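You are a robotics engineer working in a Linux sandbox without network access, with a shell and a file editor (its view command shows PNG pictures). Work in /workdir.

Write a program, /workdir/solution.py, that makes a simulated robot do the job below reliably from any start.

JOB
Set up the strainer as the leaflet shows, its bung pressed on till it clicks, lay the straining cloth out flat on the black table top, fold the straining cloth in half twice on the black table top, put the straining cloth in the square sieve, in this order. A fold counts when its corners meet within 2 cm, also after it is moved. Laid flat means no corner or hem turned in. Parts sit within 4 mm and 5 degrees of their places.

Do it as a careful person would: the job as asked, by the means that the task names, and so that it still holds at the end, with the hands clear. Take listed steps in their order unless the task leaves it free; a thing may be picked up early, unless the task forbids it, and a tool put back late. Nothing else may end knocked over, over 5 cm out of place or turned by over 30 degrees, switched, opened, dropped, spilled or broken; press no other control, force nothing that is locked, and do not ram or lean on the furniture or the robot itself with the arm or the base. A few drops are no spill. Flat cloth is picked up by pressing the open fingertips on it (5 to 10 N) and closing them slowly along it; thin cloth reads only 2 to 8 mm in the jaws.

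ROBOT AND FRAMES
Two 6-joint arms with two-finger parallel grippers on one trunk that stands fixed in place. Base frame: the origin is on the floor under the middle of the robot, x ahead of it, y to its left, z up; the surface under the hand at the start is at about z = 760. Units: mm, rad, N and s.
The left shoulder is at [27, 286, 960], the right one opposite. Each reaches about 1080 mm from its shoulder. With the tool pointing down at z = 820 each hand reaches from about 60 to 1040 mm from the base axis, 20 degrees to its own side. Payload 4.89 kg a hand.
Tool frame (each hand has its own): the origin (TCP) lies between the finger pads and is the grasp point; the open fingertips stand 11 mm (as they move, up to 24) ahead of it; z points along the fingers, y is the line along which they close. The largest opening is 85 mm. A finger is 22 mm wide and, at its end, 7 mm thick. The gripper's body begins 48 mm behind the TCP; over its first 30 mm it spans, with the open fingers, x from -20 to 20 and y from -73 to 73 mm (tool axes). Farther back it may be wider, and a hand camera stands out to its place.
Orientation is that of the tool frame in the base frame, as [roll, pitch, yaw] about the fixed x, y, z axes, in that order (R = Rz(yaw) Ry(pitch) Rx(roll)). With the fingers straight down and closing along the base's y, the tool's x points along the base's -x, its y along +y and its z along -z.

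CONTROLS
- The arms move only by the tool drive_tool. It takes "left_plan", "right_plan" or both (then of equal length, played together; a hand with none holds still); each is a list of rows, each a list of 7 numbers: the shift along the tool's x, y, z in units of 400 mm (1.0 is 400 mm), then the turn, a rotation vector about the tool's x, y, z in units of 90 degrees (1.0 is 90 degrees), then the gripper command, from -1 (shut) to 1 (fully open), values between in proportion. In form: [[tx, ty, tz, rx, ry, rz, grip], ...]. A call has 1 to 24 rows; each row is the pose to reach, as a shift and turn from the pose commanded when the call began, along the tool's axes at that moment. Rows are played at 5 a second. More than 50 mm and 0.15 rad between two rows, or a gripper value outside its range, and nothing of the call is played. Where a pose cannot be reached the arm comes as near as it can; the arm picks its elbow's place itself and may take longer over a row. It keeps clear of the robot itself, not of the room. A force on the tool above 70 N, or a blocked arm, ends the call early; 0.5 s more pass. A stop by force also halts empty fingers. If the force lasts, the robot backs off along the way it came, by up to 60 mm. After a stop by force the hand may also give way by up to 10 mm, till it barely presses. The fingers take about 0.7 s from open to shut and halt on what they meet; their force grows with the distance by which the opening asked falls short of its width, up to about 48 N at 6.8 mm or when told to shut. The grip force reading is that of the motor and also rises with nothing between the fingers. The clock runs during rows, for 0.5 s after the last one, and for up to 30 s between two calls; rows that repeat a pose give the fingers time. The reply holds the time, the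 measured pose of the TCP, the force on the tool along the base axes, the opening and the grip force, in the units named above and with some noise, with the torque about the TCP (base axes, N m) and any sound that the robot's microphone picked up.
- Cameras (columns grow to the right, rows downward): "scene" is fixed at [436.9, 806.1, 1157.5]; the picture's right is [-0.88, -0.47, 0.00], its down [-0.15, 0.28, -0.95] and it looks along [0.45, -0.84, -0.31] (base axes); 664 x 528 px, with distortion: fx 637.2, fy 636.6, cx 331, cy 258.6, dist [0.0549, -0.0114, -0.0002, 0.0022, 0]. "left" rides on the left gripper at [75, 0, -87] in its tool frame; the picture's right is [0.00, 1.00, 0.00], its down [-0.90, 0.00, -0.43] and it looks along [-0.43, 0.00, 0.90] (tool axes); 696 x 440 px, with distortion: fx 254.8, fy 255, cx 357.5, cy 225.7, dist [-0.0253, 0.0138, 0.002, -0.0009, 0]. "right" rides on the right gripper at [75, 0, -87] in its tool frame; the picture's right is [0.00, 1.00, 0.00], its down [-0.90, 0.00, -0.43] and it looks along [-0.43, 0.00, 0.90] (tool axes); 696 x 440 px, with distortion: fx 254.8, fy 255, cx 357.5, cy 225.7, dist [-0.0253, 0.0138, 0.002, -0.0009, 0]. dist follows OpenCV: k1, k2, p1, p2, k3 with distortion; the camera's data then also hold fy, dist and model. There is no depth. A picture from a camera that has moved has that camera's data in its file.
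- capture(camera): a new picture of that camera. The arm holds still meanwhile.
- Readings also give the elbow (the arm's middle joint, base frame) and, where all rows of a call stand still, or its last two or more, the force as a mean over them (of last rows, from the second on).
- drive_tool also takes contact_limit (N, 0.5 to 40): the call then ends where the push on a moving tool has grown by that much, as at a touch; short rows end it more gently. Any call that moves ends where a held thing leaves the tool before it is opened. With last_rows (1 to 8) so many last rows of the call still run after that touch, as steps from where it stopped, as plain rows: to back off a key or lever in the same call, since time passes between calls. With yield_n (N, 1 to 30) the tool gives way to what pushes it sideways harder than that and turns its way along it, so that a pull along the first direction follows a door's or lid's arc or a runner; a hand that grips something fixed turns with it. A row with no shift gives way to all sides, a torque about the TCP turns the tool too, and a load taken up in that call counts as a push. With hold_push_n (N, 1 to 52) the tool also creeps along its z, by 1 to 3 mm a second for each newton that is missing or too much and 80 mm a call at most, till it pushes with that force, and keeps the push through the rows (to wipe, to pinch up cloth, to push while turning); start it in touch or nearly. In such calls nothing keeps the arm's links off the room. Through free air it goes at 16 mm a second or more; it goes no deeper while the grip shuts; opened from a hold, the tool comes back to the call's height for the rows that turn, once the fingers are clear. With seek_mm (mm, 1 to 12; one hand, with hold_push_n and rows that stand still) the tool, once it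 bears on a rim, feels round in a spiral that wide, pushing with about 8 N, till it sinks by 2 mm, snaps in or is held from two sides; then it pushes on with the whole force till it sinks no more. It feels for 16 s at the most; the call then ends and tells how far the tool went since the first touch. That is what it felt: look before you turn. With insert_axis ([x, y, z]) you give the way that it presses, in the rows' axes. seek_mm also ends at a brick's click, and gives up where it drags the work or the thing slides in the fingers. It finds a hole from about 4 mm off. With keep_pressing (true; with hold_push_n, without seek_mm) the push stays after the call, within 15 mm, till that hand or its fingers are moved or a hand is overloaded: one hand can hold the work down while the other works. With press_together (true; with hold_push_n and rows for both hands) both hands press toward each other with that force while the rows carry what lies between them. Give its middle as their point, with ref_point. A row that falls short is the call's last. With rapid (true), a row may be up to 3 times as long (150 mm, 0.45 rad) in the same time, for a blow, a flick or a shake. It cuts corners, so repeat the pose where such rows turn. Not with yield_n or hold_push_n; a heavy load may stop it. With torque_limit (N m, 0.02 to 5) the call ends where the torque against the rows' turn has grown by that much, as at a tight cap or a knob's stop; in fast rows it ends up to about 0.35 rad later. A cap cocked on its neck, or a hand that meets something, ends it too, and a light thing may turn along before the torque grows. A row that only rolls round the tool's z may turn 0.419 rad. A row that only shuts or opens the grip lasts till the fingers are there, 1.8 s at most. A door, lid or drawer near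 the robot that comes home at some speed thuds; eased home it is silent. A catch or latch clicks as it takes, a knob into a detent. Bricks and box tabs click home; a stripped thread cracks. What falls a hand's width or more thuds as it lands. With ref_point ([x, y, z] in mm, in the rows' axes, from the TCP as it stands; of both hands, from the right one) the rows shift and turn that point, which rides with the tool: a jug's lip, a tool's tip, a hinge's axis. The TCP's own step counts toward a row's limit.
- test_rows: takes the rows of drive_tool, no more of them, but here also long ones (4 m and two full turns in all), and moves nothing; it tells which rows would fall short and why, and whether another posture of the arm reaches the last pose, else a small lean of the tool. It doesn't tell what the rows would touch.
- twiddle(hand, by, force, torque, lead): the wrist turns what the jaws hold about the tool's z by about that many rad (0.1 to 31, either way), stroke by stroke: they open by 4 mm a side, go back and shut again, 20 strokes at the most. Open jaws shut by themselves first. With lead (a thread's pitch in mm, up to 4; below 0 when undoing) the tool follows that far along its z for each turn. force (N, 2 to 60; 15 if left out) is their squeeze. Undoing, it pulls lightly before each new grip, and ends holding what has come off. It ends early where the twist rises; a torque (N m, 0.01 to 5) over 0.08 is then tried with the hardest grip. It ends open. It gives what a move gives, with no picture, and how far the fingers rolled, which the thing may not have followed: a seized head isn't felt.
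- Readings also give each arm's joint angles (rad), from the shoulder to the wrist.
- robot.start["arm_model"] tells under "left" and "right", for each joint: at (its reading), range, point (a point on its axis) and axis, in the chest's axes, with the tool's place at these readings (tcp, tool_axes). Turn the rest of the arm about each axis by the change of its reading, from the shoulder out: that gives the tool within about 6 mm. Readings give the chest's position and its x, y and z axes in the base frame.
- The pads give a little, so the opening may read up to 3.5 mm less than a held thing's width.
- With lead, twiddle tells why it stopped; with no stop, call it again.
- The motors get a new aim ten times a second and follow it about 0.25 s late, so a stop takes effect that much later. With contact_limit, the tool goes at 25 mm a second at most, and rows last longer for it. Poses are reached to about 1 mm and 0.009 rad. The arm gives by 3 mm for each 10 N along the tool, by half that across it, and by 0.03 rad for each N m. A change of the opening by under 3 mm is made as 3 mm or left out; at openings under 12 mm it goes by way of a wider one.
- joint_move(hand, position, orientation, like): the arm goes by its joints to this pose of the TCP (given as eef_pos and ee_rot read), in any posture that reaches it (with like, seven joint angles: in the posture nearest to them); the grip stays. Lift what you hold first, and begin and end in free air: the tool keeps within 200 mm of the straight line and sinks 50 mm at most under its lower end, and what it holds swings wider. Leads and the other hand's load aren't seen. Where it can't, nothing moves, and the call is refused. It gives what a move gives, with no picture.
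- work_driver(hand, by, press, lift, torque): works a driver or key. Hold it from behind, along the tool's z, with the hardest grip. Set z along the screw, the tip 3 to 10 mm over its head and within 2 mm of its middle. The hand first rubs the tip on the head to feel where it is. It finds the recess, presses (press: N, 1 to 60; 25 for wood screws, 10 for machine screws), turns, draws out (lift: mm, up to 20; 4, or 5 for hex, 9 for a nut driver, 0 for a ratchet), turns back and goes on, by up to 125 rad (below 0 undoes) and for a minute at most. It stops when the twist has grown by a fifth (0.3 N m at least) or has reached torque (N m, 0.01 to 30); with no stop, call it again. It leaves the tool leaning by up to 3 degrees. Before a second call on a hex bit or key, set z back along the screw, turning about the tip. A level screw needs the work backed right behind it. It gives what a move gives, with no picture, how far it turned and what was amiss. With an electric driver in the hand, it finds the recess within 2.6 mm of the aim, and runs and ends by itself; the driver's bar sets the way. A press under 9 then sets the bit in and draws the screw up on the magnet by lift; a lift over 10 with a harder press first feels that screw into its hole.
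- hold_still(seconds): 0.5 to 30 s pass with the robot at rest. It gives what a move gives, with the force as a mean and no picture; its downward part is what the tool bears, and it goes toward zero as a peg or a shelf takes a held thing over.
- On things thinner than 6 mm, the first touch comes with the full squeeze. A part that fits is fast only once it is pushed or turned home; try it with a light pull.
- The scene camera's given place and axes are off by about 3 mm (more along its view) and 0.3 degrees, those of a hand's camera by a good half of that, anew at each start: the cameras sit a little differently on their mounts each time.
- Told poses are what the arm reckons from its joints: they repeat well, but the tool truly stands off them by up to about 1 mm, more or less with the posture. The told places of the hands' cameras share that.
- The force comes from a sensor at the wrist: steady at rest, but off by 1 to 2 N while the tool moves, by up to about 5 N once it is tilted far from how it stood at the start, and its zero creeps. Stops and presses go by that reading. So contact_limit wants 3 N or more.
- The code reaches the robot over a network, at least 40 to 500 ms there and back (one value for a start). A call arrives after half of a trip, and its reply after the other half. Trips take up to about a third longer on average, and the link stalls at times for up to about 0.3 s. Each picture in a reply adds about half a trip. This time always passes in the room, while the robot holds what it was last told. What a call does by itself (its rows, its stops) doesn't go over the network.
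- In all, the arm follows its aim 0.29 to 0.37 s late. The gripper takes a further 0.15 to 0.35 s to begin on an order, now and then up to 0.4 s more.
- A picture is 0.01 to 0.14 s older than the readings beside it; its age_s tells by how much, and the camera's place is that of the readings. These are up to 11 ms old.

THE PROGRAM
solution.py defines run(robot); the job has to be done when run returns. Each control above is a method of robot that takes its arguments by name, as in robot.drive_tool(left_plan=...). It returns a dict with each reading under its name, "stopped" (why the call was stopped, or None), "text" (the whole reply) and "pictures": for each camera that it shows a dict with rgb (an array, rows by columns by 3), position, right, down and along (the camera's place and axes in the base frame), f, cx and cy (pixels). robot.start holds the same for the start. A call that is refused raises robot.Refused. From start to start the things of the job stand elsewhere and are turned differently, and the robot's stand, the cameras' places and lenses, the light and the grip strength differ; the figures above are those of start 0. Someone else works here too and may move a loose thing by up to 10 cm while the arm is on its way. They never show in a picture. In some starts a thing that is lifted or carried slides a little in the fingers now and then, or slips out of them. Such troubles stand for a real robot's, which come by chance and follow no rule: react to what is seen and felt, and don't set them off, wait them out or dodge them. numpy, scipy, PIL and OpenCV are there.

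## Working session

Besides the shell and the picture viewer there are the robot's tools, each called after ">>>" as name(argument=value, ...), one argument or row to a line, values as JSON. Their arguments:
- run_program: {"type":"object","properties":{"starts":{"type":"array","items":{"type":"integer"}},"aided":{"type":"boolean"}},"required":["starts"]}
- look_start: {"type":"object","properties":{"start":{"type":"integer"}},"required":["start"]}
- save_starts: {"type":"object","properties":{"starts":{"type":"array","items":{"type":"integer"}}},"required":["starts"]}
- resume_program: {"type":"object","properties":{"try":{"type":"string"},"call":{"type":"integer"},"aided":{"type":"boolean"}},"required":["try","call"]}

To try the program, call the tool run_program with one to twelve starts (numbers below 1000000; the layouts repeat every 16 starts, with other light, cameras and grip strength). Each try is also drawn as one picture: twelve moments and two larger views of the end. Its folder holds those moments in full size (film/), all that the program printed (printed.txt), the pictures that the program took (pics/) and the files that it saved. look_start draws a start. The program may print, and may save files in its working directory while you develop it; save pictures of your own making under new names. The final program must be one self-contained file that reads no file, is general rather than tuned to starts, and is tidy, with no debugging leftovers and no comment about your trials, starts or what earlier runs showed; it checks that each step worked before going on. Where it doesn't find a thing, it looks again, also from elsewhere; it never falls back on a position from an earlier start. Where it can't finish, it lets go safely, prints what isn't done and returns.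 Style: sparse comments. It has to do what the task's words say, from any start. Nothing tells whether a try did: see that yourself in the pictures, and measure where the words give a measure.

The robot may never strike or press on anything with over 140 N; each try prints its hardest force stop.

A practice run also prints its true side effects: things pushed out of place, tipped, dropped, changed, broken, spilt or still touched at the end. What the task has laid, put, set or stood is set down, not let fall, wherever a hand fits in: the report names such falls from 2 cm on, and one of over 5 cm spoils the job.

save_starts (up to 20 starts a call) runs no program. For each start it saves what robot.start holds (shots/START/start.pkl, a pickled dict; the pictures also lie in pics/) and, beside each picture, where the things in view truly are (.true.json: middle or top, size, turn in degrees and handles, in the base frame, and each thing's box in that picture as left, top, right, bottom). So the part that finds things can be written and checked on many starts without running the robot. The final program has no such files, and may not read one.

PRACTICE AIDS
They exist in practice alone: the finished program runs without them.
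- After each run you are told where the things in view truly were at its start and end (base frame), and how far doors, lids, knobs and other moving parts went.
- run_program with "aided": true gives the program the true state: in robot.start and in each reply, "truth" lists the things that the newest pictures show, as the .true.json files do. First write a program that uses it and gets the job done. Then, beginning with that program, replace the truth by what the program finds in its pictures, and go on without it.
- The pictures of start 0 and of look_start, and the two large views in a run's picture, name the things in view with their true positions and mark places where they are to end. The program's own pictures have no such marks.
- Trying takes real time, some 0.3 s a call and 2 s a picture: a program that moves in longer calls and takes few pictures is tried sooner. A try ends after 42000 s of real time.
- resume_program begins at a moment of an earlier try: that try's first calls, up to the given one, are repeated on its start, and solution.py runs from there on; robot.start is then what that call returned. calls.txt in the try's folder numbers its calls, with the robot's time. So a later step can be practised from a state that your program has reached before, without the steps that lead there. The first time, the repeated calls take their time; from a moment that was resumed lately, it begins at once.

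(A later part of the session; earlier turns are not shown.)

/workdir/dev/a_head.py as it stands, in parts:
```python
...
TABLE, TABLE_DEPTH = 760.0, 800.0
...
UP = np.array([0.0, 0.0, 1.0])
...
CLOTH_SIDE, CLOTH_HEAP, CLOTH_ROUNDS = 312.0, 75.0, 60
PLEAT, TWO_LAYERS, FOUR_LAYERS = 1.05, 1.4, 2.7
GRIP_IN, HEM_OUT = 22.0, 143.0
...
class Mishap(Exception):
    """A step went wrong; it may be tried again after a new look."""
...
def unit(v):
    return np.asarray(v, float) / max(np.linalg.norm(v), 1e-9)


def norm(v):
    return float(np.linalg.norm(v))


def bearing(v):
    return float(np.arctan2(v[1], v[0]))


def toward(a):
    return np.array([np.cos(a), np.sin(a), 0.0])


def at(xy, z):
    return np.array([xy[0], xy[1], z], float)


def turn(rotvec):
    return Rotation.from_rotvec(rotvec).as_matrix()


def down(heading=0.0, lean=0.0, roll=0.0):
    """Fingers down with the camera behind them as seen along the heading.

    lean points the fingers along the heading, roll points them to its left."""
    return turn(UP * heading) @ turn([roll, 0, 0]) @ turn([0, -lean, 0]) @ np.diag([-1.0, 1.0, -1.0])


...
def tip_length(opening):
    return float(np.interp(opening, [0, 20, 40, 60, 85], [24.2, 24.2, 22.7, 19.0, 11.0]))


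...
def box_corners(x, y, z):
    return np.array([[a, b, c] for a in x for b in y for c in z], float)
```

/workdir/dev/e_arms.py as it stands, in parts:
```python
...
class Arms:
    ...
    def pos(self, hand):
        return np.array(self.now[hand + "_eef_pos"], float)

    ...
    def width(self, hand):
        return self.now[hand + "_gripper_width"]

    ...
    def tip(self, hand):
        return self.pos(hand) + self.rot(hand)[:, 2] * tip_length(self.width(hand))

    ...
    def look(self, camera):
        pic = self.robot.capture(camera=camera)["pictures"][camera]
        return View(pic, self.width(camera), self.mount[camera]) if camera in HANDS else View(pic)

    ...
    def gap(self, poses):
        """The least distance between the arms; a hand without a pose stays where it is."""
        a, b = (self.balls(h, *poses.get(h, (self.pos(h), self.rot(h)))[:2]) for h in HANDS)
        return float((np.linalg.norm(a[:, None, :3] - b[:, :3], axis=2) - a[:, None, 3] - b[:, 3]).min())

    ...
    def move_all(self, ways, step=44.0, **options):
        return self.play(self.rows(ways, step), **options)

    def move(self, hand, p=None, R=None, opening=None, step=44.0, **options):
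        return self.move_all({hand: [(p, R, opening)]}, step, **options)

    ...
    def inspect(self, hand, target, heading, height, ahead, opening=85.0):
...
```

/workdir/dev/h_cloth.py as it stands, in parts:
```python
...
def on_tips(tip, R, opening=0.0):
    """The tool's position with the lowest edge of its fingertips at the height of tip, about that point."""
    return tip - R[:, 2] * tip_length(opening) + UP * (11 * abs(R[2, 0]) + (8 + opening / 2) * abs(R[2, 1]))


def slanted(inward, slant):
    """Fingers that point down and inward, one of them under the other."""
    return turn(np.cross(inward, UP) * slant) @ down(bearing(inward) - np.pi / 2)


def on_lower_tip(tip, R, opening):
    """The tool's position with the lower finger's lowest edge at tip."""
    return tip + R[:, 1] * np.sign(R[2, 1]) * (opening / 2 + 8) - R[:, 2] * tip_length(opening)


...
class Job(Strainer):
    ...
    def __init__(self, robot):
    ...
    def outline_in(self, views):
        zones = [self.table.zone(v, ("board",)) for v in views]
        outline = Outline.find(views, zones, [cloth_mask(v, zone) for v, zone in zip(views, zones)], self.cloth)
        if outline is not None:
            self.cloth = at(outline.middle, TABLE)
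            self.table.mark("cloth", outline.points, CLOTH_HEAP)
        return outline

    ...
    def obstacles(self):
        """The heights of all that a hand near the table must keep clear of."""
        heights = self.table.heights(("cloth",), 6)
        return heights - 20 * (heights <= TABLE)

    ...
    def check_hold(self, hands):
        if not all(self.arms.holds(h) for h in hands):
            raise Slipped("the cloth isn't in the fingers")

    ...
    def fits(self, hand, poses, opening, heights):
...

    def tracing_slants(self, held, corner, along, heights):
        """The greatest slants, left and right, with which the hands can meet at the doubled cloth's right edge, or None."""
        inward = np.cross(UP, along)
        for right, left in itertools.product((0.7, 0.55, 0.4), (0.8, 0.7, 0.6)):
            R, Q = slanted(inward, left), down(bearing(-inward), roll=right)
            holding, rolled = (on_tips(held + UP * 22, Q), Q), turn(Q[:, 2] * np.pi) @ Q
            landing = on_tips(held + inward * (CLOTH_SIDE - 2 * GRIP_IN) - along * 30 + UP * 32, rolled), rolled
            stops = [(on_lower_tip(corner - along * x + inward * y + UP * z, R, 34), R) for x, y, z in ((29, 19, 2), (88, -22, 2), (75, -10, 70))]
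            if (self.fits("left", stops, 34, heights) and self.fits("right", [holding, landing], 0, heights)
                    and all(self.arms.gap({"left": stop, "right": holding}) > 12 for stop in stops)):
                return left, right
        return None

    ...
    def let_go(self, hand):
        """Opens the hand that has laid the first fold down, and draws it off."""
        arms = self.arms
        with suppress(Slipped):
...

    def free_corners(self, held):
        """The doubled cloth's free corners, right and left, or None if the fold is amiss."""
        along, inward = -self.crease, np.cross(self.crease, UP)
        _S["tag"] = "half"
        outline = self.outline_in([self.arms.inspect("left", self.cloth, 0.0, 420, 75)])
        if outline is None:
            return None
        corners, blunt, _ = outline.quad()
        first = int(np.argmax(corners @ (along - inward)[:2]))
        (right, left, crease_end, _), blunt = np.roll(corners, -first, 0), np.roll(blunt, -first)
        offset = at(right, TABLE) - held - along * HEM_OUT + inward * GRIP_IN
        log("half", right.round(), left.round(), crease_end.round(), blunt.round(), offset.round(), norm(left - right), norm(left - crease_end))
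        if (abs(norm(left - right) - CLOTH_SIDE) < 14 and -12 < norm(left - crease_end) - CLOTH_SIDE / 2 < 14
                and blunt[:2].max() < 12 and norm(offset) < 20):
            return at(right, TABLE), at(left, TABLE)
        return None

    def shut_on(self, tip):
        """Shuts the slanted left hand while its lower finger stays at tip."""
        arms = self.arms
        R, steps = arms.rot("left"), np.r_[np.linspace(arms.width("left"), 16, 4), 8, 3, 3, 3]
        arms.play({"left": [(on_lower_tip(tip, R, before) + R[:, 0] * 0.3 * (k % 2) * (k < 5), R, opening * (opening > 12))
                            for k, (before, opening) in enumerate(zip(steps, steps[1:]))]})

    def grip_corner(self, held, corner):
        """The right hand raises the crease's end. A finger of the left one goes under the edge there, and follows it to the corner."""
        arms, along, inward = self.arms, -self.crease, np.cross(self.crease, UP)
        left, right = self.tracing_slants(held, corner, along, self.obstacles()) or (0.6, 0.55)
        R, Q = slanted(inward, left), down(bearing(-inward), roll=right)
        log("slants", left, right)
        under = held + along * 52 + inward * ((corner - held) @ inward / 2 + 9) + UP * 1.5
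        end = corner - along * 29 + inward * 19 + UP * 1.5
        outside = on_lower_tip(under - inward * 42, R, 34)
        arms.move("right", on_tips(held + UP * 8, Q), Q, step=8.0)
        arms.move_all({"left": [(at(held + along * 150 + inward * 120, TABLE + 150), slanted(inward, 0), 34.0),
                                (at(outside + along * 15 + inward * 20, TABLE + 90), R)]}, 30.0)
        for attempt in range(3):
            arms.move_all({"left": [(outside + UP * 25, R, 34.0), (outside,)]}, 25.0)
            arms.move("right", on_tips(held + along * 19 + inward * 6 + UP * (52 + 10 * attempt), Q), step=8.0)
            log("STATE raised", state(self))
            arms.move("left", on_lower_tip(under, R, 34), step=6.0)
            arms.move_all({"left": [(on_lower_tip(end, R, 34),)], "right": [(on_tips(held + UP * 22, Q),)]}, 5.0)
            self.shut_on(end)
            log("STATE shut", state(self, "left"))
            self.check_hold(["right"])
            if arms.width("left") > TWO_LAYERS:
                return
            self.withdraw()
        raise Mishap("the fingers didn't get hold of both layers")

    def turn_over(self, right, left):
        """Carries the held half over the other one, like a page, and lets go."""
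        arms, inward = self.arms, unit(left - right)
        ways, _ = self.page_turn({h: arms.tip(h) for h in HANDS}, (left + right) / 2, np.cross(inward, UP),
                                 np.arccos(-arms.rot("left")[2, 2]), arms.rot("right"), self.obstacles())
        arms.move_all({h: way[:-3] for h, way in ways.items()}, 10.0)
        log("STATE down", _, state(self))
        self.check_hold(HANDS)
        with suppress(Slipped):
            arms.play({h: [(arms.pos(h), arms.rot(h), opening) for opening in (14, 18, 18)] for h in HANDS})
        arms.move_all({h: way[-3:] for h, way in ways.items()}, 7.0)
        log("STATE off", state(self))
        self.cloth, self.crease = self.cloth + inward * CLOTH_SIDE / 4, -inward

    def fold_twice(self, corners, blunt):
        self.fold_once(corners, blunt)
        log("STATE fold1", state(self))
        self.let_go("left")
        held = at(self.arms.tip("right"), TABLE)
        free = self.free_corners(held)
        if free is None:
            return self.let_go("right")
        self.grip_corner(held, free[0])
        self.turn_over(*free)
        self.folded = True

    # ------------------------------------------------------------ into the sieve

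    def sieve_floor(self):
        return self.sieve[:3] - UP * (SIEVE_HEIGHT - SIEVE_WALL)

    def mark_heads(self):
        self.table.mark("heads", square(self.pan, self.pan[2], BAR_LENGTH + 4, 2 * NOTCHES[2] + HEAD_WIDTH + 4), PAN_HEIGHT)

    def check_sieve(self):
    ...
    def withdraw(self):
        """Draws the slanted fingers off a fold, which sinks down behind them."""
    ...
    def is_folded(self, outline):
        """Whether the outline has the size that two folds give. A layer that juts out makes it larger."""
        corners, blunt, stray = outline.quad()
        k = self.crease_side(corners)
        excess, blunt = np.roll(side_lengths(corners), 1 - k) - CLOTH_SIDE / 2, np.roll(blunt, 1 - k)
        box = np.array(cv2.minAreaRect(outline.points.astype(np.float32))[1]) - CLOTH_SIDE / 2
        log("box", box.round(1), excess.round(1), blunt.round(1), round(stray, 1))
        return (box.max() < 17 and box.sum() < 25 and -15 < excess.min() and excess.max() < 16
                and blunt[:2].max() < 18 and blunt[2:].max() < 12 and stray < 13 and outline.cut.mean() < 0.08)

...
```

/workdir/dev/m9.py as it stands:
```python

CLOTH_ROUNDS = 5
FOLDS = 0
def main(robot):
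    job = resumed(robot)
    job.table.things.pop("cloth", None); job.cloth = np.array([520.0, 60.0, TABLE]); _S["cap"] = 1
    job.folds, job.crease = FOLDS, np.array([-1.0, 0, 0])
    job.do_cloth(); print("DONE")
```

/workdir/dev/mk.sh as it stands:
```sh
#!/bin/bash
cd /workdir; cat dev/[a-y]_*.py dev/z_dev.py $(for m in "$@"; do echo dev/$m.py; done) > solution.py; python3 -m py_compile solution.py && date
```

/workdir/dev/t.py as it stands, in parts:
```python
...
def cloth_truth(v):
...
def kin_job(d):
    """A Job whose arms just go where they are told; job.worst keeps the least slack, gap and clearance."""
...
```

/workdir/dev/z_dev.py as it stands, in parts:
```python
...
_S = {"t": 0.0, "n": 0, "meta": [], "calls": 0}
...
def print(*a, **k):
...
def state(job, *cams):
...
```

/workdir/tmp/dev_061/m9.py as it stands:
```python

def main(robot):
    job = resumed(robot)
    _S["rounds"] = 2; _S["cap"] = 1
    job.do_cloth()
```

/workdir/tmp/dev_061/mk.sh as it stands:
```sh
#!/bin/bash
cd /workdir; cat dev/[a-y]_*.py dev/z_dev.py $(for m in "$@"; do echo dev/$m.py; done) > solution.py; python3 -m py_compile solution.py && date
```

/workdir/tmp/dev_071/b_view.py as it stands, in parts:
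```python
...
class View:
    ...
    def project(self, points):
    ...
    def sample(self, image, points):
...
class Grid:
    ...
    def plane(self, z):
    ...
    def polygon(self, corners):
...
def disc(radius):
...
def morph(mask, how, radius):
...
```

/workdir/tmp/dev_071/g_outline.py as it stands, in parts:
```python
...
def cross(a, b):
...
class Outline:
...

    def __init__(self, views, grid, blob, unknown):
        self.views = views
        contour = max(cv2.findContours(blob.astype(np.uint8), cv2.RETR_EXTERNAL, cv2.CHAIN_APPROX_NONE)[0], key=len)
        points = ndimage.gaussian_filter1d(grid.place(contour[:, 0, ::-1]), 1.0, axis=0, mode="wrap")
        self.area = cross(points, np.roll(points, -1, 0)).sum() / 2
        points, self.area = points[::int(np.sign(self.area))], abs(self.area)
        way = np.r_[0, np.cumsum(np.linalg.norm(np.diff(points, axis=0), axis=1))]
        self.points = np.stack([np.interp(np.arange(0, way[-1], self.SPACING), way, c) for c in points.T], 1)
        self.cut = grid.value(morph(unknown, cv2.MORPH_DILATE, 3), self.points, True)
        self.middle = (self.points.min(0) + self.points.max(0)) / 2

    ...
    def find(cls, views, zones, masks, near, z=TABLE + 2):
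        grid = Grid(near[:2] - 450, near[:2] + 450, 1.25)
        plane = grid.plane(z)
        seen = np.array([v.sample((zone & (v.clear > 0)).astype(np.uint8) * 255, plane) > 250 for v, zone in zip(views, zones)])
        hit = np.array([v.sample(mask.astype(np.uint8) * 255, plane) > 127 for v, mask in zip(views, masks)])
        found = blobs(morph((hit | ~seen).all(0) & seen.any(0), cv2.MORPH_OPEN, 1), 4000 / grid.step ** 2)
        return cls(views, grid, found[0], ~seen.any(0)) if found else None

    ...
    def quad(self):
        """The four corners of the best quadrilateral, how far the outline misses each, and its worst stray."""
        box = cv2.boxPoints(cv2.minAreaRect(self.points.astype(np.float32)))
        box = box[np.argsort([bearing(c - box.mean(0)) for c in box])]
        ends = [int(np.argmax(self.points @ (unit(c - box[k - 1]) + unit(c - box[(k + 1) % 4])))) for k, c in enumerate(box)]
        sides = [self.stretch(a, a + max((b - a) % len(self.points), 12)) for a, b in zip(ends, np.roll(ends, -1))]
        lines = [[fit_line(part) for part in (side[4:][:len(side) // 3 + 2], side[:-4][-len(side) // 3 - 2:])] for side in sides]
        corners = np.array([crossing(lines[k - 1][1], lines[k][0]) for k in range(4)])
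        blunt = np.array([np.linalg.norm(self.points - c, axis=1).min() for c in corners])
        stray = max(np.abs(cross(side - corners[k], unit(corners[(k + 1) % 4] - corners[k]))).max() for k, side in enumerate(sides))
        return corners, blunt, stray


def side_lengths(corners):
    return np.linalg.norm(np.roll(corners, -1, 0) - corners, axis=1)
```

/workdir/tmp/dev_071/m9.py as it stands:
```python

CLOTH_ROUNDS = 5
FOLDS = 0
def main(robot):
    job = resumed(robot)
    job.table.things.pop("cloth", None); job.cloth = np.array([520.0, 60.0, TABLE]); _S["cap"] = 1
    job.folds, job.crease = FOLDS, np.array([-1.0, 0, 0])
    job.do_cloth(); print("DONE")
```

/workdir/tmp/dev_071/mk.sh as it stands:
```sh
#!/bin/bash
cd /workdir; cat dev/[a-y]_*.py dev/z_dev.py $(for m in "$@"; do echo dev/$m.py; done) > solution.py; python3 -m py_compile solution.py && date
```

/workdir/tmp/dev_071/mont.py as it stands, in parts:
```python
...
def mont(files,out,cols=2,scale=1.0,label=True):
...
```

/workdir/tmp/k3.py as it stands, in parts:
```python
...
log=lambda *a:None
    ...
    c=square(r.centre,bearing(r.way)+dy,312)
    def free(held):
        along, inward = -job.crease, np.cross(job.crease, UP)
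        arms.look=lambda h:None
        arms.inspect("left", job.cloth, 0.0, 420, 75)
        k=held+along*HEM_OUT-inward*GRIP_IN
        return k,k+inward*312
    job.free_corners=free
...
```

View /workdir/tmp/a.png

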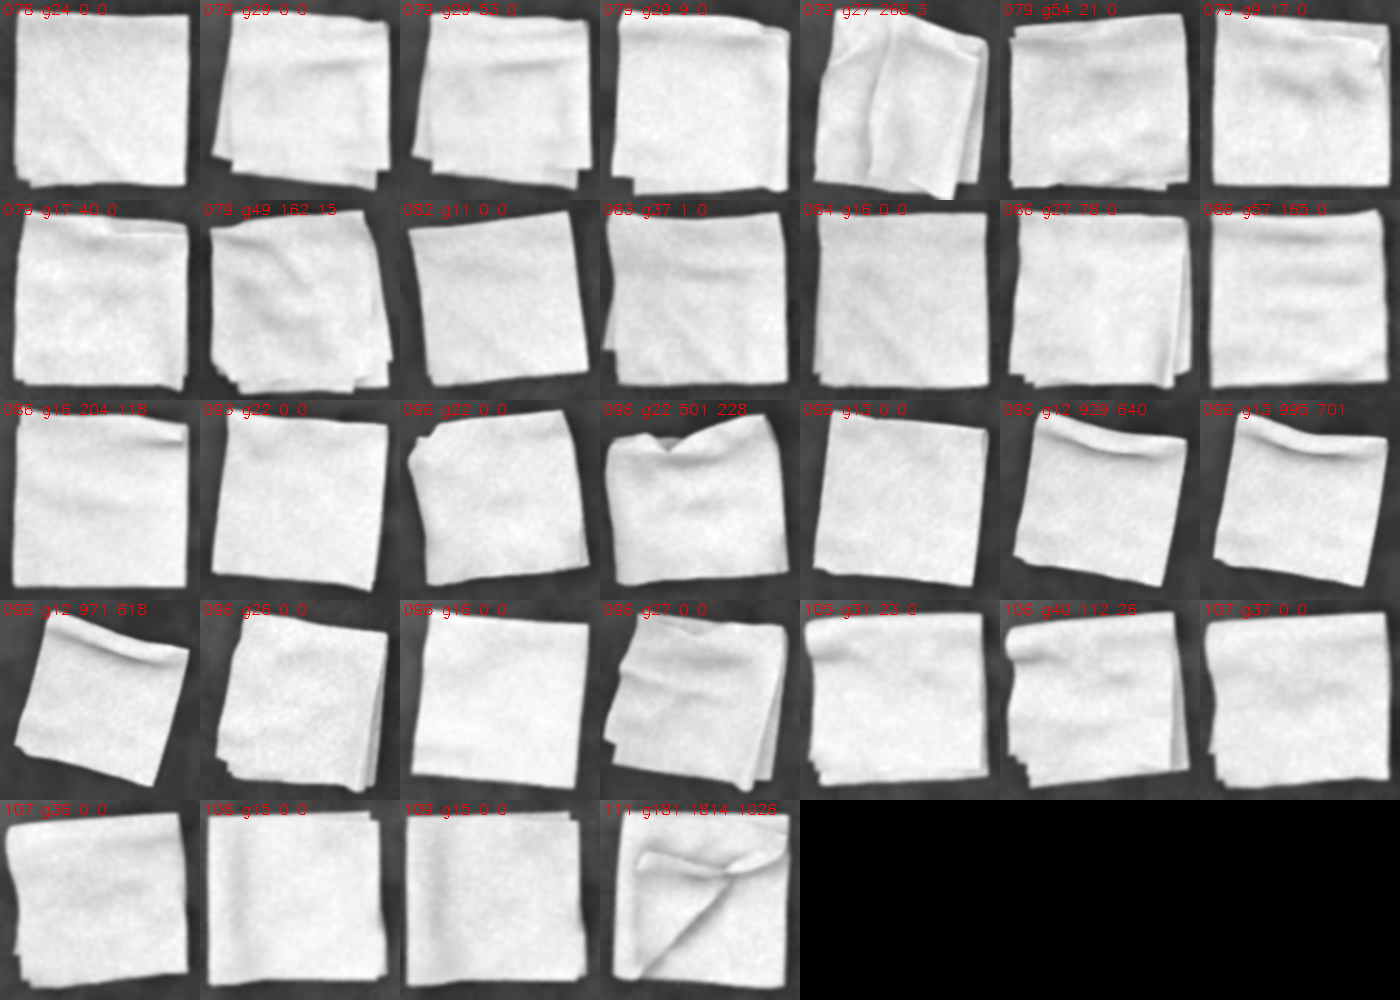

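```bash
cd /workdir && python3 - <<'E'
p='dev/g_outline.py';s=open(p).read()
s=s.replace("""    def __init__(self, views, grid, blob, unknown):
        self.views = views
""","""    def __init__(self, views, grid, z, blob, unknown):
        self.views, self.grid, self.z = views, grid, z
""").replace("return cls(views, grid, found[0], ~seen.any(0))","return cls(views, grid, z, found[0], ~seen.any(0))")
s=s.replace("""        return corners, blunt, stray

""","""        return corners, blunt, stray

    def shadows(self, polygon):
        \"\"\"The area of narrow shadows within a polygon, such as a flap casts.\"\"\"
        inside, areas = morph(self.grid.polygon(polygon), cv2.MORPH_ERODE, 10) > 0, []
        for view in self.views:
            grey = cv2.GaussianBlur(view.sample(view.grey.astype(np.float32), self.grid.plane(self.z)), (0, 0), 1.0)
            areas.append((inside & (grey < 0.85 * cv2.morphologyEx(grey, cv2.MORPH_CLOSE, disc(8)))).sum() * self.grid.step ** 2)
        return min(areas)

""")
open(p,'w').write(s)
p='dev/h_cloth.py';s=open(p).read()
a=s.index("    def free_corners(self, held):");b=s.index("    def shut_on(self, tip):")
s=s[:a]+'''    def doubled_outline(self, view):
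        """The doubled cloth's corners, anticlockwise from the free one on the right, and how blunt they are."""
        _S["tag"] = "half"
        outline = self.outline_in([view])
        if outline is None:
            raise Mishap("the cloth can't be seen on the table")
        corners, blunt, _ = outline.quad()
        first = int(np.argmax(corners @ (np.cross(UP, self.crease) - self.crease)[:2]))
        return [at(corner, TABLE) for corner in np.roll(corners, -first, 0)], np.roll(blunt, -first)

    def free_corners(self):
        """The doubled cloth's free corners, right and left, or None if the fold is amiss."""
        along, inward = -self.crease, np.cross(self.crease, UP)
        _S["tag"] = "half"
        (right, left, crease_end, _), blunt = self.doubled_outline(self.arms.inspect("left", self.cloth, 0.0, 420, 75))
        offset = right - at(self.arms.tip("right"), TABLE) - along * HEM_OUT + inward * GRIP_IN
        log("half", right.round(), left.round(), crease_end.round(), blunt.round(), offset.round(), norm(left - right), norm(left - crease_end))
        if (abs(norm(left - right) - CLOTH_SIDE) < 16 and -12 < norm(left - crease_end) - CLOTH_SIDE / 2 < 14
                and blunt[:2].max() < 12 and norm(offset) < 20):
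            return right, left
        return None

'''.replace('''        _S["tag"] = "half"
        outline''','        outline')+s[b:]
a=s.index("    def grip_corner(self, held, corner):");b=s.index("    def turn_over(self, right, left):")
s=s[:a]+'''    def grip_corner(self, right, left, height):
        """The right hand raises the crease's end. A finger of the left one goes under the edge there, and follows it to the corner.

        The edge has to be taut, so the cloth is dragged a little. Returns the free corners if both layers are held."""
        arms, along, inward = self.arms, -self.crease, np.cross(self.crease, UP)
        held = at(arms.tip("right"), TABLE)
        slant, lean = self.tracing_slants(held, right, along, self.obstacles()) or (0.6, 0.55)
        R, Q = slanted(inward, slant), down(bearing(-inward), roll=lean)
        log("slants", slant, lean)
        raised = held + along * 6 + inward * 8
        arms.move_all({"right": [(on_tips(held + UP * 12, Q), Q), (on_tips(raised + UP * height, Q),)]}, 8.0)
        self.check_hold(["right"])
        (near, far, *_), _ = self.doubled_outline(arms.look("left"))
        corner = far + unit(near - far) * norm(left - right)
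        log("STATE raised", (corner - right).round(), (far - left).round(), state(self))
        edge = raised + along * 42 + inward * (0.3 * (corner - raised) @ inward - 0.7 * GRIP_IN) + UP * 1.5
        end, outside = corner - along * 29 + inward * 19 + UP * 1.5, on_lower_tip(edge - inward * 14, R, 48)
        arms.move_all({"left": [(at(held + along * 150 + inward * 120, TABLE + 170), slanted(inward, 0), 48.0),
                                (outside + along * 25 + UP * 75, R), (outside + UP * 35,)]}, 30.0)
        arms.move("left", outside, step=9.0)
        log("STATE outside", state(self, "left"))
        arms.move("left", on_lower_tip(edge + inward * 20, R, 48), step=6.0)
        log("STATE under", state(self, "left"))
        arms.move_all({"left": [(on_lower_tip(end, R, 48),)], "right": [(on_tips(held + corner - right + UP * 22, Q),)]}, 5.0)
        self.shut_on(end)
        arms.move("left", arms.pos("left") + UP * 14, step=7.0)
        self.check_hold(["right"])
        _S["tag"] = "grip"
        view = arms.look("left")
        below = view.sample(view.grey, np.array([end - along * x + inward * y for x in (14, 20) for y in (0, 5)]))
        log("STATE shut", below, np.percentile(view.grey, 90), state(self))
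        if arms.width("left") > TWO_LAYERS and np.median(below) < 0.35 * np.percentile(view.grey, 90):
            return corner, far
        self.withdraw()
        return None

'''+s[b:]
a=s.index("        held = at(self.arms.tip(\"right\"), TABLE)\n        free = self.free_corners(held)");b=s.index("    # ------------------------------------------------------------ into the sieve")
s=s[:a]+'''        for height in (76, 84, 84):
            free = self.free_corners()
            if free is None:
                break
            free = self.grip_corner(*free, height)
            if free is not None:
                self.turn_over(*free)
                self.folded = True
                return
        self.let_go("right")

'''+s[b:]
s=s.replace("""np.r_[np.linspace(arms.width("left"), 16, 4), 8, 3, 3, 3]""","""np.r_[np.linspace(arms.width("left"), 16, 5), 8, 3, 3, 3]""").replace("(k % 2) * (k < 5), R, opening * (opening > 12))","(k % 2) * (k < 6), R, opening * (opening > 12))")
s=s.replace("""            holding, rolled = (on_tips(held + UP * 22, Q), Q), turn(Q[:, 2] * np.pi) @ Q""","""            holding, rolled = (on_tips(held - (along + inward) * 10 + UP * 22, Q), Q), turn(Q[:, 2] * np.pi) @ Q""")
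s=s.replace("""R, 34), R) for x, y, z in ((29, 19, 2), (88, -22, 2), (75, -10, 70))]
            if (self.fits("left", stops, 34, heights) and self.fits("right", [holding, landing], 0, heights)
                    and all(self.arms.gap({"left": stop, "right": holding}) > 12 for stop in stops)):""","""R, 48), R) for x, y, z in ((39, 9, 2), (95, -12, 2), (70, -12, 75))]
            if (self.fits("left", stops, 48, heights) and self.fits("right", [holding, landing], 0, heights)
                    and all(self.arms.gap({"left": stop, "right": holding}) > 6 for stop in stops)):""")
s=s.replace("""        log("box", box.round(1), excess.round(1), blunt.round(1), round(stray, 1))
        return (box.max() < 17 and box.sum() < 25 and -15 < excess.min() and excess.max() < 16
""","""        shadows = outline.shadows(corners - np.outer(np.roll([1, 1, 0, 0], k - 1), self.crease[:2] * 25))
        log("box", box.round(1), excess.round(1), blunt.round(1), round(stray, 1), shadows)
        return (box.max() < 17 and box.sum() < 25 and -15 < excess.min() and excess.max() < 16 and shadows < 300
""")
open(p,'w').write(s)
E
sed -i 's/def free(held):/def free():\n        held=at(arms.tip("right"),TABLE)/; s/        return k,k+inward\*312/        job.doubled_outline=lambda v:([k-(along+inward)*10,k+inward*302-along*10],0)\n        return k,k+inward*312/; s/arms.look=lambda h:None/arms.look=lambda h:type("V",(),dict(grey=np.ones(3),sample=lambda s,*a:np.zeros(4)))()/' tmp/k3.py; grep -n "shadows\|def sample" dev/*.py | head; dev/mk.sh m8; time dev/py < tmp/k3.py 2>&1| grep -E "^[0-9]|^lay|down|slants|Error" | paste - - - - | sed 's/STATE down//; s/None//; s/(.carry_in., {.clear.: -28})//' | cut -c1-220
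```

```text
dev/b_view.py:83:    def sample(self, image, points):
dev/cam0.py:34:    def sample(self, pts, img=None):
dev/g_outline.py:117:    def shadows(self, polygon):
dev/g_outline.py:118:        """The area of narrow shadows within a polygon, such as a flap casts."""
dev/h_cloth.py:787:        shadows = outline.shadows(corners - np.outer(np.roll([1, 1, 0, 0], k - 1), self.crease[:2] * 25))
dev/h_cloth.py:788:        log("box", box.round(1), excess.round(1), blunt.round(1), round(stray, 1), shadows)
dev/h_cloth.py:789:        return (box.max() < 17 and box.sum() < 25 and -15 < excess.min() and excess.max() < 16 and shadows < 300
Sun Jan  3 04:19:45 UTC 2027
lay [438.  61.] [-1.  0.] 1 0 0.7	slants 0.8 0.7	 0.8 	0 0 [501. 139.] [('let_go', {'slack': -20}), ('grip_corner', {'gap': 1}), ]
lay [486. 107.] [-0.98 -0.17] 1 3 0.7	slants 0.8 0.7	 0.8 	1 0 [535. 195.] [('let_go', {'slack': -9}), ('grip_corner', {'gap': 1}), ]
lay [372.  -3.] [-0.94 -0.34] 1 16 0.55	slants 0.8 0.55	 0.6 	2 0 [405.  92.] [('grip_corner', {'gap': -4}), ('turn_over', {'gap': 21}), ]
lay [438.  61.] [-1.  0.] 1 0 0.7	slants 0.8 0.7	 0.8 	3 0 [501. 139.] [('let_go', {'slack': -20}), ('grip_corner', {'gap': 1}), ]
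lay [438.  62.] [-0.98 -0.17] 1 1 0.7	slants 0.8 0.7	 0.8 	4 0 [487. 150.] [('let_go', {'slack': -7}), ('grip_corner', {'gap': 1}), ]
lay [438.  61.] [-1.  0.] 1 0 0.7	slants 0.8 0.7	 0.8 	5 0 [501. 139.] [('let_go', {'slack': -20}), ('grip_corner', {'gap': 1}), ]
lay [462. 114.] [-0.94 -0.34] 1 4 0.7	slants 0.8 0.7	 0.8 	6 0 [495. 209.] [('fold_once', {'slack': -3}), ('let_go', {'slack': -16}), ('grip_corner', {'gap': 1}), ]
lay [375.  18.] [-0.94 -0.34] 1 0 0.7	slants 0.8 0.7	 0.4 	7 0 [408. 113.] [('grip_corner', {'gap': 1}), ('turn_over', {'gap': 17}), ]
lay [369.  54.] [-0.94 -0.34] 1 0 0.7	slants 0.8 0.7	 0.4 	8 0 [402. 149.] [('fold_once', {'slack': -6}), ('let_go', {'slack': -7}), ('grip_corner', {'gap': 1}), ('turn_over', {'gap': 17}), ]
lay [414.  43.] [-1.  0.] 1 0 0.7	slants 0.8 0.7	 0.8 	9 0 [477. 121.] [('fold_once', {'slack': 0}), ('let_go', {'slack': -21}), ('grip_corner', {'gap': 1}), ]
lay [381.  -3.] [-0.98  0.17] 1 0 0.7	slants 0.8 0.7	 0.8 	10 0 [458.  63.] [('let_go', {'slack': -9}), ('grip_corner', {'gap': 1}), ]
lay [414.  32.] [-0.98 -0.17] 1 0 0.7	slants 0.8 0.7	 0.8 	11 0 [463. 120.] [('grip_corner', {'gap': 1}), ]
lay [468.  92.] [-0.98 -0.17] 1 2 0.7	slants 0.8 0.7	 0.8 	12 0 [517. 180.] [('let_go', {'slack': -11}), ('grip_corner', {'gap': 1}), ]
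lay [414.  43.] [-1.  0.] 1 0 0.7	slants 0.8 0.7	 0.8 	13 0 [477. 121.] [('fold_once', {'slack': 0}), ('let_go', {'slack': -21}), ('grip_corner', {'gap': 1}), ]
lay [432.  28.] [-1.  0.] 1 0 0.7	slants 0.8 0.7	 0.8 	14 0 [495. 106.] [('grip_corner', {'gap': 1}), ]
lay [422. 128.] [-0.87 -0.5 ] 1 25 0.25	slants 0.8 0.7	 0.4 	15 0 [438. 228.] [('fold_once', {'slack': -4}), ('let_go', {'slack': -8}), ('grip_corner', {'gap': 1}), ('turn_over', {'gap': 17}), ]
real	1m26.311s
user	1m25.138s
sys	0m1.292s
```

```bash
cd /workdir && sed -i 's/CLOTH_ROUNDS = 5/CLOTH_ROUNDS = 3/' dev/m9.py; dev/mk.sh stdata m9
```

```text
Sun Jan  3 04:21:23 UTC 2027
```

>>> resume_program(
  try="096_start109",
  call=286,
  aided=true,
)

```text
start 109: the program ran to its end; ended at 708 s after 95 calls; force stops 0; side effects: none; picture: runs/112_start109/film.png
truly, at the start (base frame, mm): straining pan middle [719.0, 371.0, 790.0], turned -17.0 degrees; support bar middle [494.0, -309.0, 781.0], turned -85.0 degrees; support bar middle [540.0, -305.0, 781.0], turned -85.0 degrees; support bar middle [585.0, -301.0, 781.0], turned -85.0 degrees; square sieve middle [774.0, -347.0, 786.0], turned -131.0 degrees; drain bung middle [423.0, 261.0, 772.0], turned -119.0 degrees; straining cloth middle [659.0, 8.0, 782.0], its own corners [[626.0, -18.0, 761.0], [708.0, -55.0, 761.0], [724.0, 2.0, 818.0], [543.0, 118.0, 761.0]], 26% lying open; black table top top [675.0, 100.0, 760.0], turned 0.0 degrees; square sieve top [774.0, -347.0, 772.0], turned -131.0 degrees; sieve board middle [661.0, -294.0, 768.0], turned -85.0 degrees; aluminium guide bar middle [700.0, 630.0, 769.0], turned -2.0 degrees
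truly, at the end (base frame, mm): straining pan middle [719.0, 371.0, 790.0], turned -17.0 degrees; support bar middle [698.0, 305.0, 803.0], turned 163.0 degrees; support bar middle [720.0, 371.0, 803.0], turned -17.0 degrees; support bar middle [739.0, 438.0, 803.0], turned -17.0 degrees; square sieve middle [718.0, 371.0, 827.0], turned 163.0 degrees; straining cloth middle [493.0, 42.0, 763.0], its own corners [[658.0, -105.0, 761.0], [601.0, 189.0, 772.0], [357.0, 201.0, 761.0], [352.0, -110.0, 765.0]], 89% lying open; black table top top [675.0, 100.0, 760.0], turned 0.0 degrees; square sieve top [718.0, 371.0, 813.0], turned -17.0 degrees; sieve board middle [661.0, -294.0, 768.0], turned -85.0 degrees
<run_path>.GiveUp: no success with the cloth
```

```bash
cd /workdir && cut -c1-300 runs/112_start109/log.txt | grep -v "truth"
```

```text
[0 0s p0] ASSEMBLED
[3 521s p2] quad [[331.0, -122.0], [649.0, -124.0], [646.0, 194.0], [329.0, 193.0]] [318. 317. 318. 315.] [4. 5. 4. 3.] 3.9 1.014 0.0
[3 521s p2] ACT fold
[4 521s p2] plan [0] [('left', array([488., 172.]), 0.0), ('right', array([ 490., -101.]), 0.0)]
[9 550s p2] pinched [('left', 2.1), ('right', 2.1)]
[11 558s p2] span 275.035052972002
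[12 558s p3] lay [414.  43.] [-1.  0.] 1 0 0.7
[17 564s p4] STATE fold1 ([(2.1, [414, 181, 10]), (2.1, [413, -94, 10])], [[555, 202, 4], [556, -115, 1], [556, -114, 9], [555, 198, 8]], 'gap', 317)
[21 572s p5] half [ 559. -118.  760.] [559. 205. 760.] [397. 202. 760.] [3. 3. 2. 1.] [ 2. -1.  0.] 322.8179557702478 162.29073073912005
[21 572s p5] slants 0.8 0.7
[24 575s p7] STATE raised [-35. -17.   0.] [ -4. -18.   0.] ([(84.7, [478, 43, 321]), (2.1, [420, -86, 81])], [[550, 184, 4], [519, -131, 1], [520, -131, 7], [551, 180, 8]], 'gap', 316)
[28 581s p9] STATE outside ([(48.6, [462, -108, 24]), (2.1, [420, -86, 81])], [[550, 184, 4], [519, -131, 1], [520, -131, 7], [551, 180, 8]], 'gap', 316)
[31 583s p11] STATE under ([(48.6, [462, -74, 25]), (2.1, [420, -86, 81])], [[550, 183, 4], [504, -119, 1], [506, -121, 3], [550, 179, 8]], 'gap', 307)
[36 591s p13] STATE shut [19.36 15.83 18.1  18.08] 198.60156 ([(2.1, [495, -108, 22]), (2.1, [378, -111, 27])], [[540, 168, 4], [518, -123, 36], [512, -135, 49], [540, 164, 8]], 'gap', 307)
[39 600s p14] STATE down 0.0 ([(2.1, [522, 165, 10]), (2.1, [409, 191, 12])], [[542, 176, 1], [545, 168, 31], [537, 173, 44], [542, 175, 3]], 'gap', 43)
[42 607s p15] STATE off ([(17.8, [525, 195, 94]), (17.8, [378, 193, 101])], [[542, 176, 1], [545, 191, 11], [543, 206, 1], [542, 175, 1]], 'gap', 31)
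[47 616s p17] sieve [716.93 371.18 842.81  -0.3   -0.     0.  ] 1.0
[50 620s p19] quad [[378.0, 49.0], [539.0, 34.0], [547.0, 209.0], [401.0, 218.0]] [161. 174. 147. 171.] [1. 5. 6. 1.] 12.1 0.283 0.0
[50 620s p19] box [19.5  9.8] [ 5.5 18.4 -9.2 14.6] [0.8 4.9 6.3 1.5] 12.1 0.0
[50 620s p19] corners [([378, 49], 0.86), ([537, 36], 0.44), ([542, 207], 0.25), ([399, 216], 0.39)] 0.0669552291120736 149.20514607309127
[50 620s p19] ACT pair st0 2
[51 620s p19] plan [0] [('right', array([524.,  62.]), 0.0), ('left', array([421., 201.]), 0.0)]
[56 632s p19] pinched [('right', 2.1), ('left', 2.8)]
[59 641s p19] span 143.73937849592357
[60 641s p20] lay [625.  37.] [1. 0.] 1 0 0.0
[66 657s p21] TIPS ease0 low [('l', [74, -14, 1], 0, 9, 36), ('r', [-82, -46, 1], 0, 9, 36)]
[67 657s p22] TIPS down [('l', [74, -14, 1], 0, 9, 36), ('r', [-82, -46, 1], 0, 9, 36)]
[71 665s p23] TIPS off [('l', [96, -18, 1], 19, 67, 36), ('r', [-87, -33, 1], 21, 68, 36)]
[74 668s p25] quad [[473.0, -100.0], [646.0, -42.0], [602.0, 210.0], [335.0, 49.0]] [182. 256. 312. 203.] [4. 8. 4. 6.] 33.1 0.614 0.0
[74 668s p25] corners [([478, -98], 0.1), ([620, -58], 0.02), ([645, -28], 0.05), ([650, 126], 0.08), ([603, 207], 0.82), ([339, 48], 0.62)] 0.5572429245496774 296.5965073307555
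[74 668s p25] ACT pair st0 2
[75 668s p25] plan [0] [('left', array([587., 187.]), 0.0), ('right', array([366.,  54.]), 0.0)]
[80 681s p25] pinched [('left', 2.1), ('right', 1.8)]
[83 691s p25] span 232.99906057009684
[84 691s p26] lay [371.  40.] [-1.  0.] 1 0 0.0
[89 698s p27] TIPS ease7 low [('l', [5, 8, 2], 0, 15, 36), ('r', [15, 4, 10], 0, 15, 36)]
[91 700s p28] TIPS down [('l', [5, 10, 1], -7, 4, 36), ('r', [8, 4, 1], -7, 3, 36)]
[95 708s p29] TIPS off [('l', [44, 14, 1], 18, 70, 36), ('r', [33, 20, 5], 18, 71, 36)]
[95 708s p29] Traceback (most recent call last):
  File "solution.py", line 2760, in run
    main(Spy(robot))
    ~~~~^^^^^^^^^^^^
  File "solution.py", line 2784, in main
    job.do_cloth(); print("DONE")
    ~~~~~~~~~~~~^^
  File "solution.py", line 2754, in _do_cloth2
    _do_cloth(job); print("FINISHED", peek(job))
    ~~~~~~~~~^^^^^
  File "solution.py", line 2648, in do_cloth
    self.persist("the cloth", self.cloth_step, CLOTH_ROUNDS)
    ~~~~~~~~~~~~^^^^^^^^^^^^^^^^^^^^^^^^^^^^^^^^^^^^^^^^^^^^
  File "solution.py", line 1150, in persist
    raise GiveUp(f"no success with {what}")
<run_path>.GiveUp: no success with the cloth
```

```bash
cd /workdir; dev/py <<'E'
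ims=[]
for d,ns in (('112_start109',(6,7,8,9,10,11,12,13,14,15,18)),):
  r=Run(d)
  for n in ns:
    v=r[n];t=cloth_truth(v)
    if v.meta['cam']=='scene':
        K=np.array(t['own_corners']);c=v.project(K[1:3].mean(0)+[-50,20,10]);size=200
    elif n in (6,18): c=v.project(np.array(t['centre']));size=300
    else: c=(357,280);size=300
    im=cv2.resize(cv2.getRectSubPix(bgr(v),(size,size),(float(c[0]),float(c[1]))),(350,350),interpolation=cv2.INTER_CUBIC);cv2.putText(im,f"{d[:3]} p{n} {v.meta.get('tag')} {v.meta['cam']}",(3,14),0,.5,(0,255,255),1);ims.append(im)
mont(ims,'/workdir/tmp/a.png',4,1)
E
```

```text
(no output)
```

View /workdir/tmp/a.png

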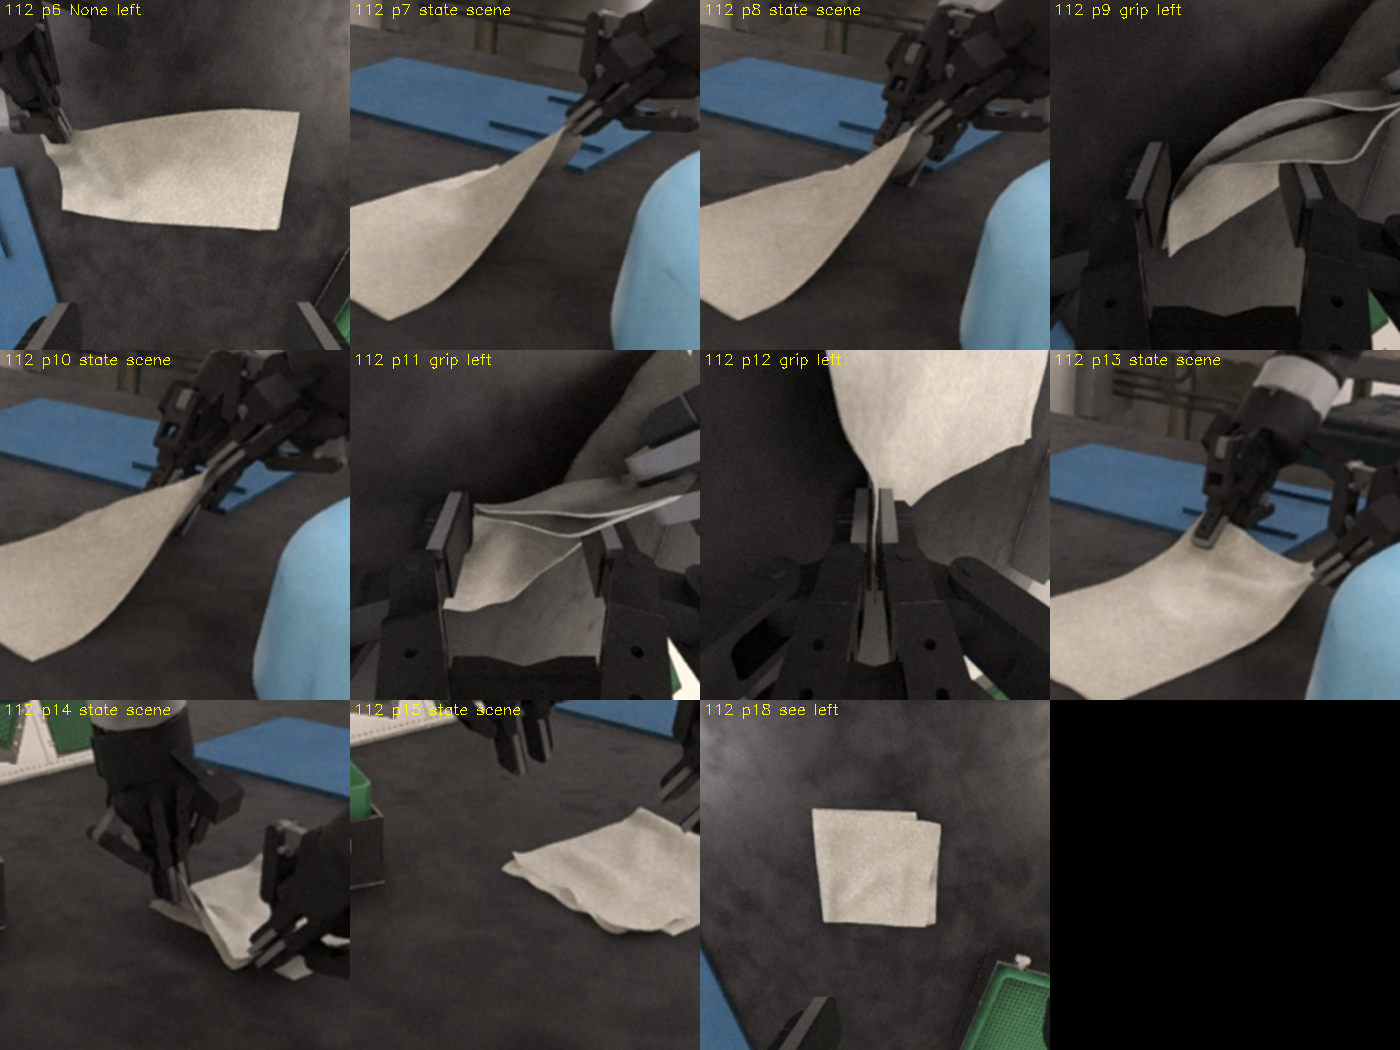

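```bash
cd /workdir && dev/py <<'E'
ims=[]
for d,n,y0,y1 in (('108_start109',4,-95,-102),('112_start109',9,-108,-131)):
    r=Run(d);v=r[n];now=v.meta['now'];p=np.array(now['right_eef_pos']);R=Rotation.from_euler('xyz',now['right_ee_rot']).as_matrix()
    P=p+R[:,2]*24.2;K=np.array(cloth_truth(v)['own_corners'])[1];print(P,K,v.position if hasattr(v,'position') else '')
    X,Z=np.meshgrid(np.arange(-30,150,.25),np.arange(100,-10,-.25))
    Y=P[1]-22+(K[1]-P[1]+22)*np.clip(X/(K[0]-P[0]),0,1)
    im=v.sample(bgr(v),np.dstack([X+P[0],Y,Z+TABLE])).copy();im=np.clip(255*(im/255.)**0.6,0,255).astype(np.uint8)
    for x in range(0,150,20): cv2.line(im,((x+30)*4,0),((x+30)*4,440),(0,120,0),1)
    for z in range(0,100,20): cv2.line(im,(0,(100-z)*4),(720,(100-z)*4),(0,120,0),1)
    ims.append(im)
mont(ims,'/workdir/tmp/a.png',2,1)
E
```

```text
[451.68 -73.68 817.08] [ 573. -103.  761.] 
[419.86 -86.24 840.57] [ 519. -131.  761.] 
```

View /workdir/tmp/a.png

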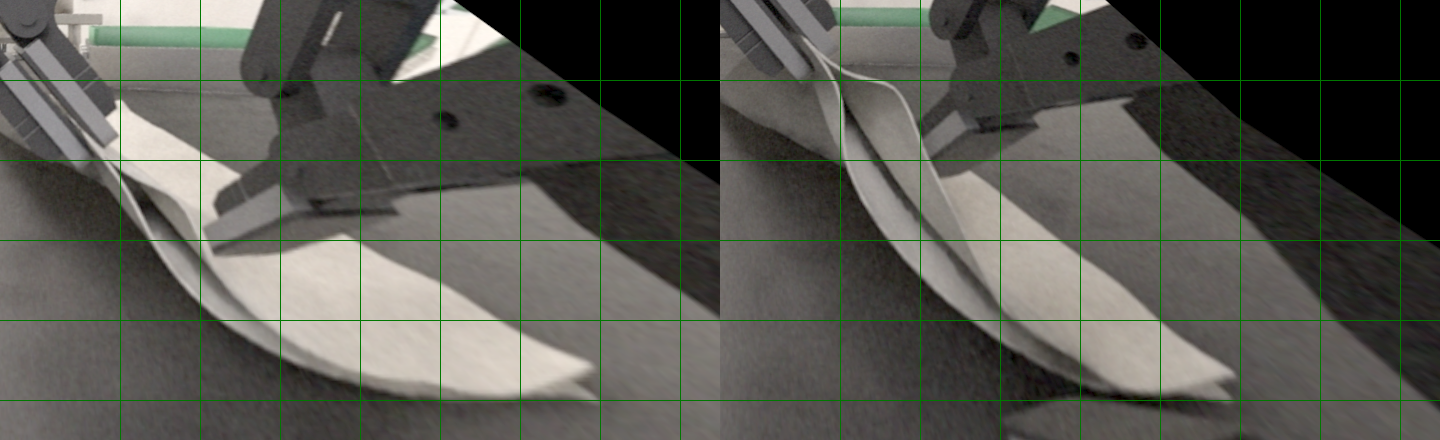

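```bash
cd /workdir && cat > tmp/dense.py <<'E'
from scipy.spatial.distance import cdist
def dense(op):
    w,tip=op/2,tip_length(op)
    L=[(tip, 11, w, w + 7), (tip - 22, 12, w, w + 14), (tip - 44, 16, w, w + 26), (tip - 62, 20, 0, max(w + 31, 52)),(-75,20,0,max(w+31,52))]
    P=[]
    for a,b in zip(L,L[1:]):
        for f in np.linspace(0,1,5):
            z,h,i,o=np.array(a)*(1-f)+np.array(b)*f
            P+=[[x,s*y,z] for s in(-1,1) for x in np.linspace(-h,h,5) for y in np.linspace(i,o,4)]
    ring=np.array([toward(a) for a in np.arange(24)*np.pi/12])
    for z in np.arange(-75,-200,-10): P+=list(ring*45+UP*z)
    P+=list(box_corners(np.linspace(30,98,8),np.linspace(-24,24,5),np.linspace(-72,-115,5)))
    return np.array(P)
E
(cat tmp/dense.py; cat <<'E'
job=kin_job(LAYOUTS[13]);arms=job.arms
along,inward=np.array([1.,0,0]),np.array([0,1.,0]);held=np.array([433.,-88,760])
H=52
for d,op,sl in ((21,58,0.8),(21,58,0.9),(21,58,0.65)):
 for lean in (0.7,0.9,1.05):
  out=[]
  for tilt,roll in ((0,0),(0.25,0),(0.45,0),(0,0.4),(0.25,0.4)):
    R,Q=slanted(inward,sl),turn(-along*tilt)@down(bearing(-inward),roll=lean);Q=turn(-Q[:,2]*roll)@Q
    pl=on_lower_tip(held+along*d+inward*-6+UP*1.5,R,op);pr=on_tips(held+UP*H,Q)
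    A=pl+dense(op)@R.T;B=pr+dense(0)@Q.T;D=cdist(A,B);i,j=np.unravel_index(D.argmin(),D.shape)
    out.append((round(D.min()),round(dense(op)[i][2]),round(arms.gap({'left':(pl,R),'right':(pr,Q)})),round(B[:,2].min()-760)))
  print(d,op,sl,lean,out)
E
) | dev/py
```

```text
21 58 0.8 0.7 [(3, -67, -13, 53), (3, -34, -9, 53), (2, -34, -6, 53), (2, -34, -7, 53), (3, -34, -4, 52)]
21 58 0.8 0.9 [(4, -94, -8, 53), (3, -34, -5, 53), (3, -34, -2, 52), (2, -34, -4, 53), (3, -34, 0, 53)]
21 58 0.8 1.05 [(6, -94, -4, 45), (4, -34, -1, 43), (2, -34, 1, 41), (2, -34, 0, 45), (3, -34, 3, 39)]
21 58 0.9 0.7 [(2, -75, -7, 53), (3, -29, -4, 53), (3, -29, 0, 53), (1, -29, -3, 53), (3, -25, 3, 52)]
21 58 0.9 0.9 [(7, -34, -3, 53), (5, -29, 0, 53), (4, -29, 3, 52), (3, -29, 1, 53), (4, -29, 5, 53)]
21 58 0.9 1.05 [(7, -8, 1, 45), (6, -29, 3, 43), (4, -29, 6, 41), (3, -29, 4, 45), (4, -29, 8, 39)]
21 58 0.65 0.7 [(1, -85, -19, 53), (2, -34, -17, 53), (2, -38, -13, 53), (2, -72, -15, 53), (2, -83, -11, 52)]
21 58 0.65 0.9 [(1, -83, -13, 53), (3, -38, -11, 53), (3, -38, -8, 52), (2, -38, -10, 53), (1, -72, -6, 53)]
21 58 0.65 1.05 [(2, -83, -8, 45), (4, -38, -7, 43), (2, -38, -4, 41), (2, -38, -6, 45), (3, -38, -3, 39)]
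```

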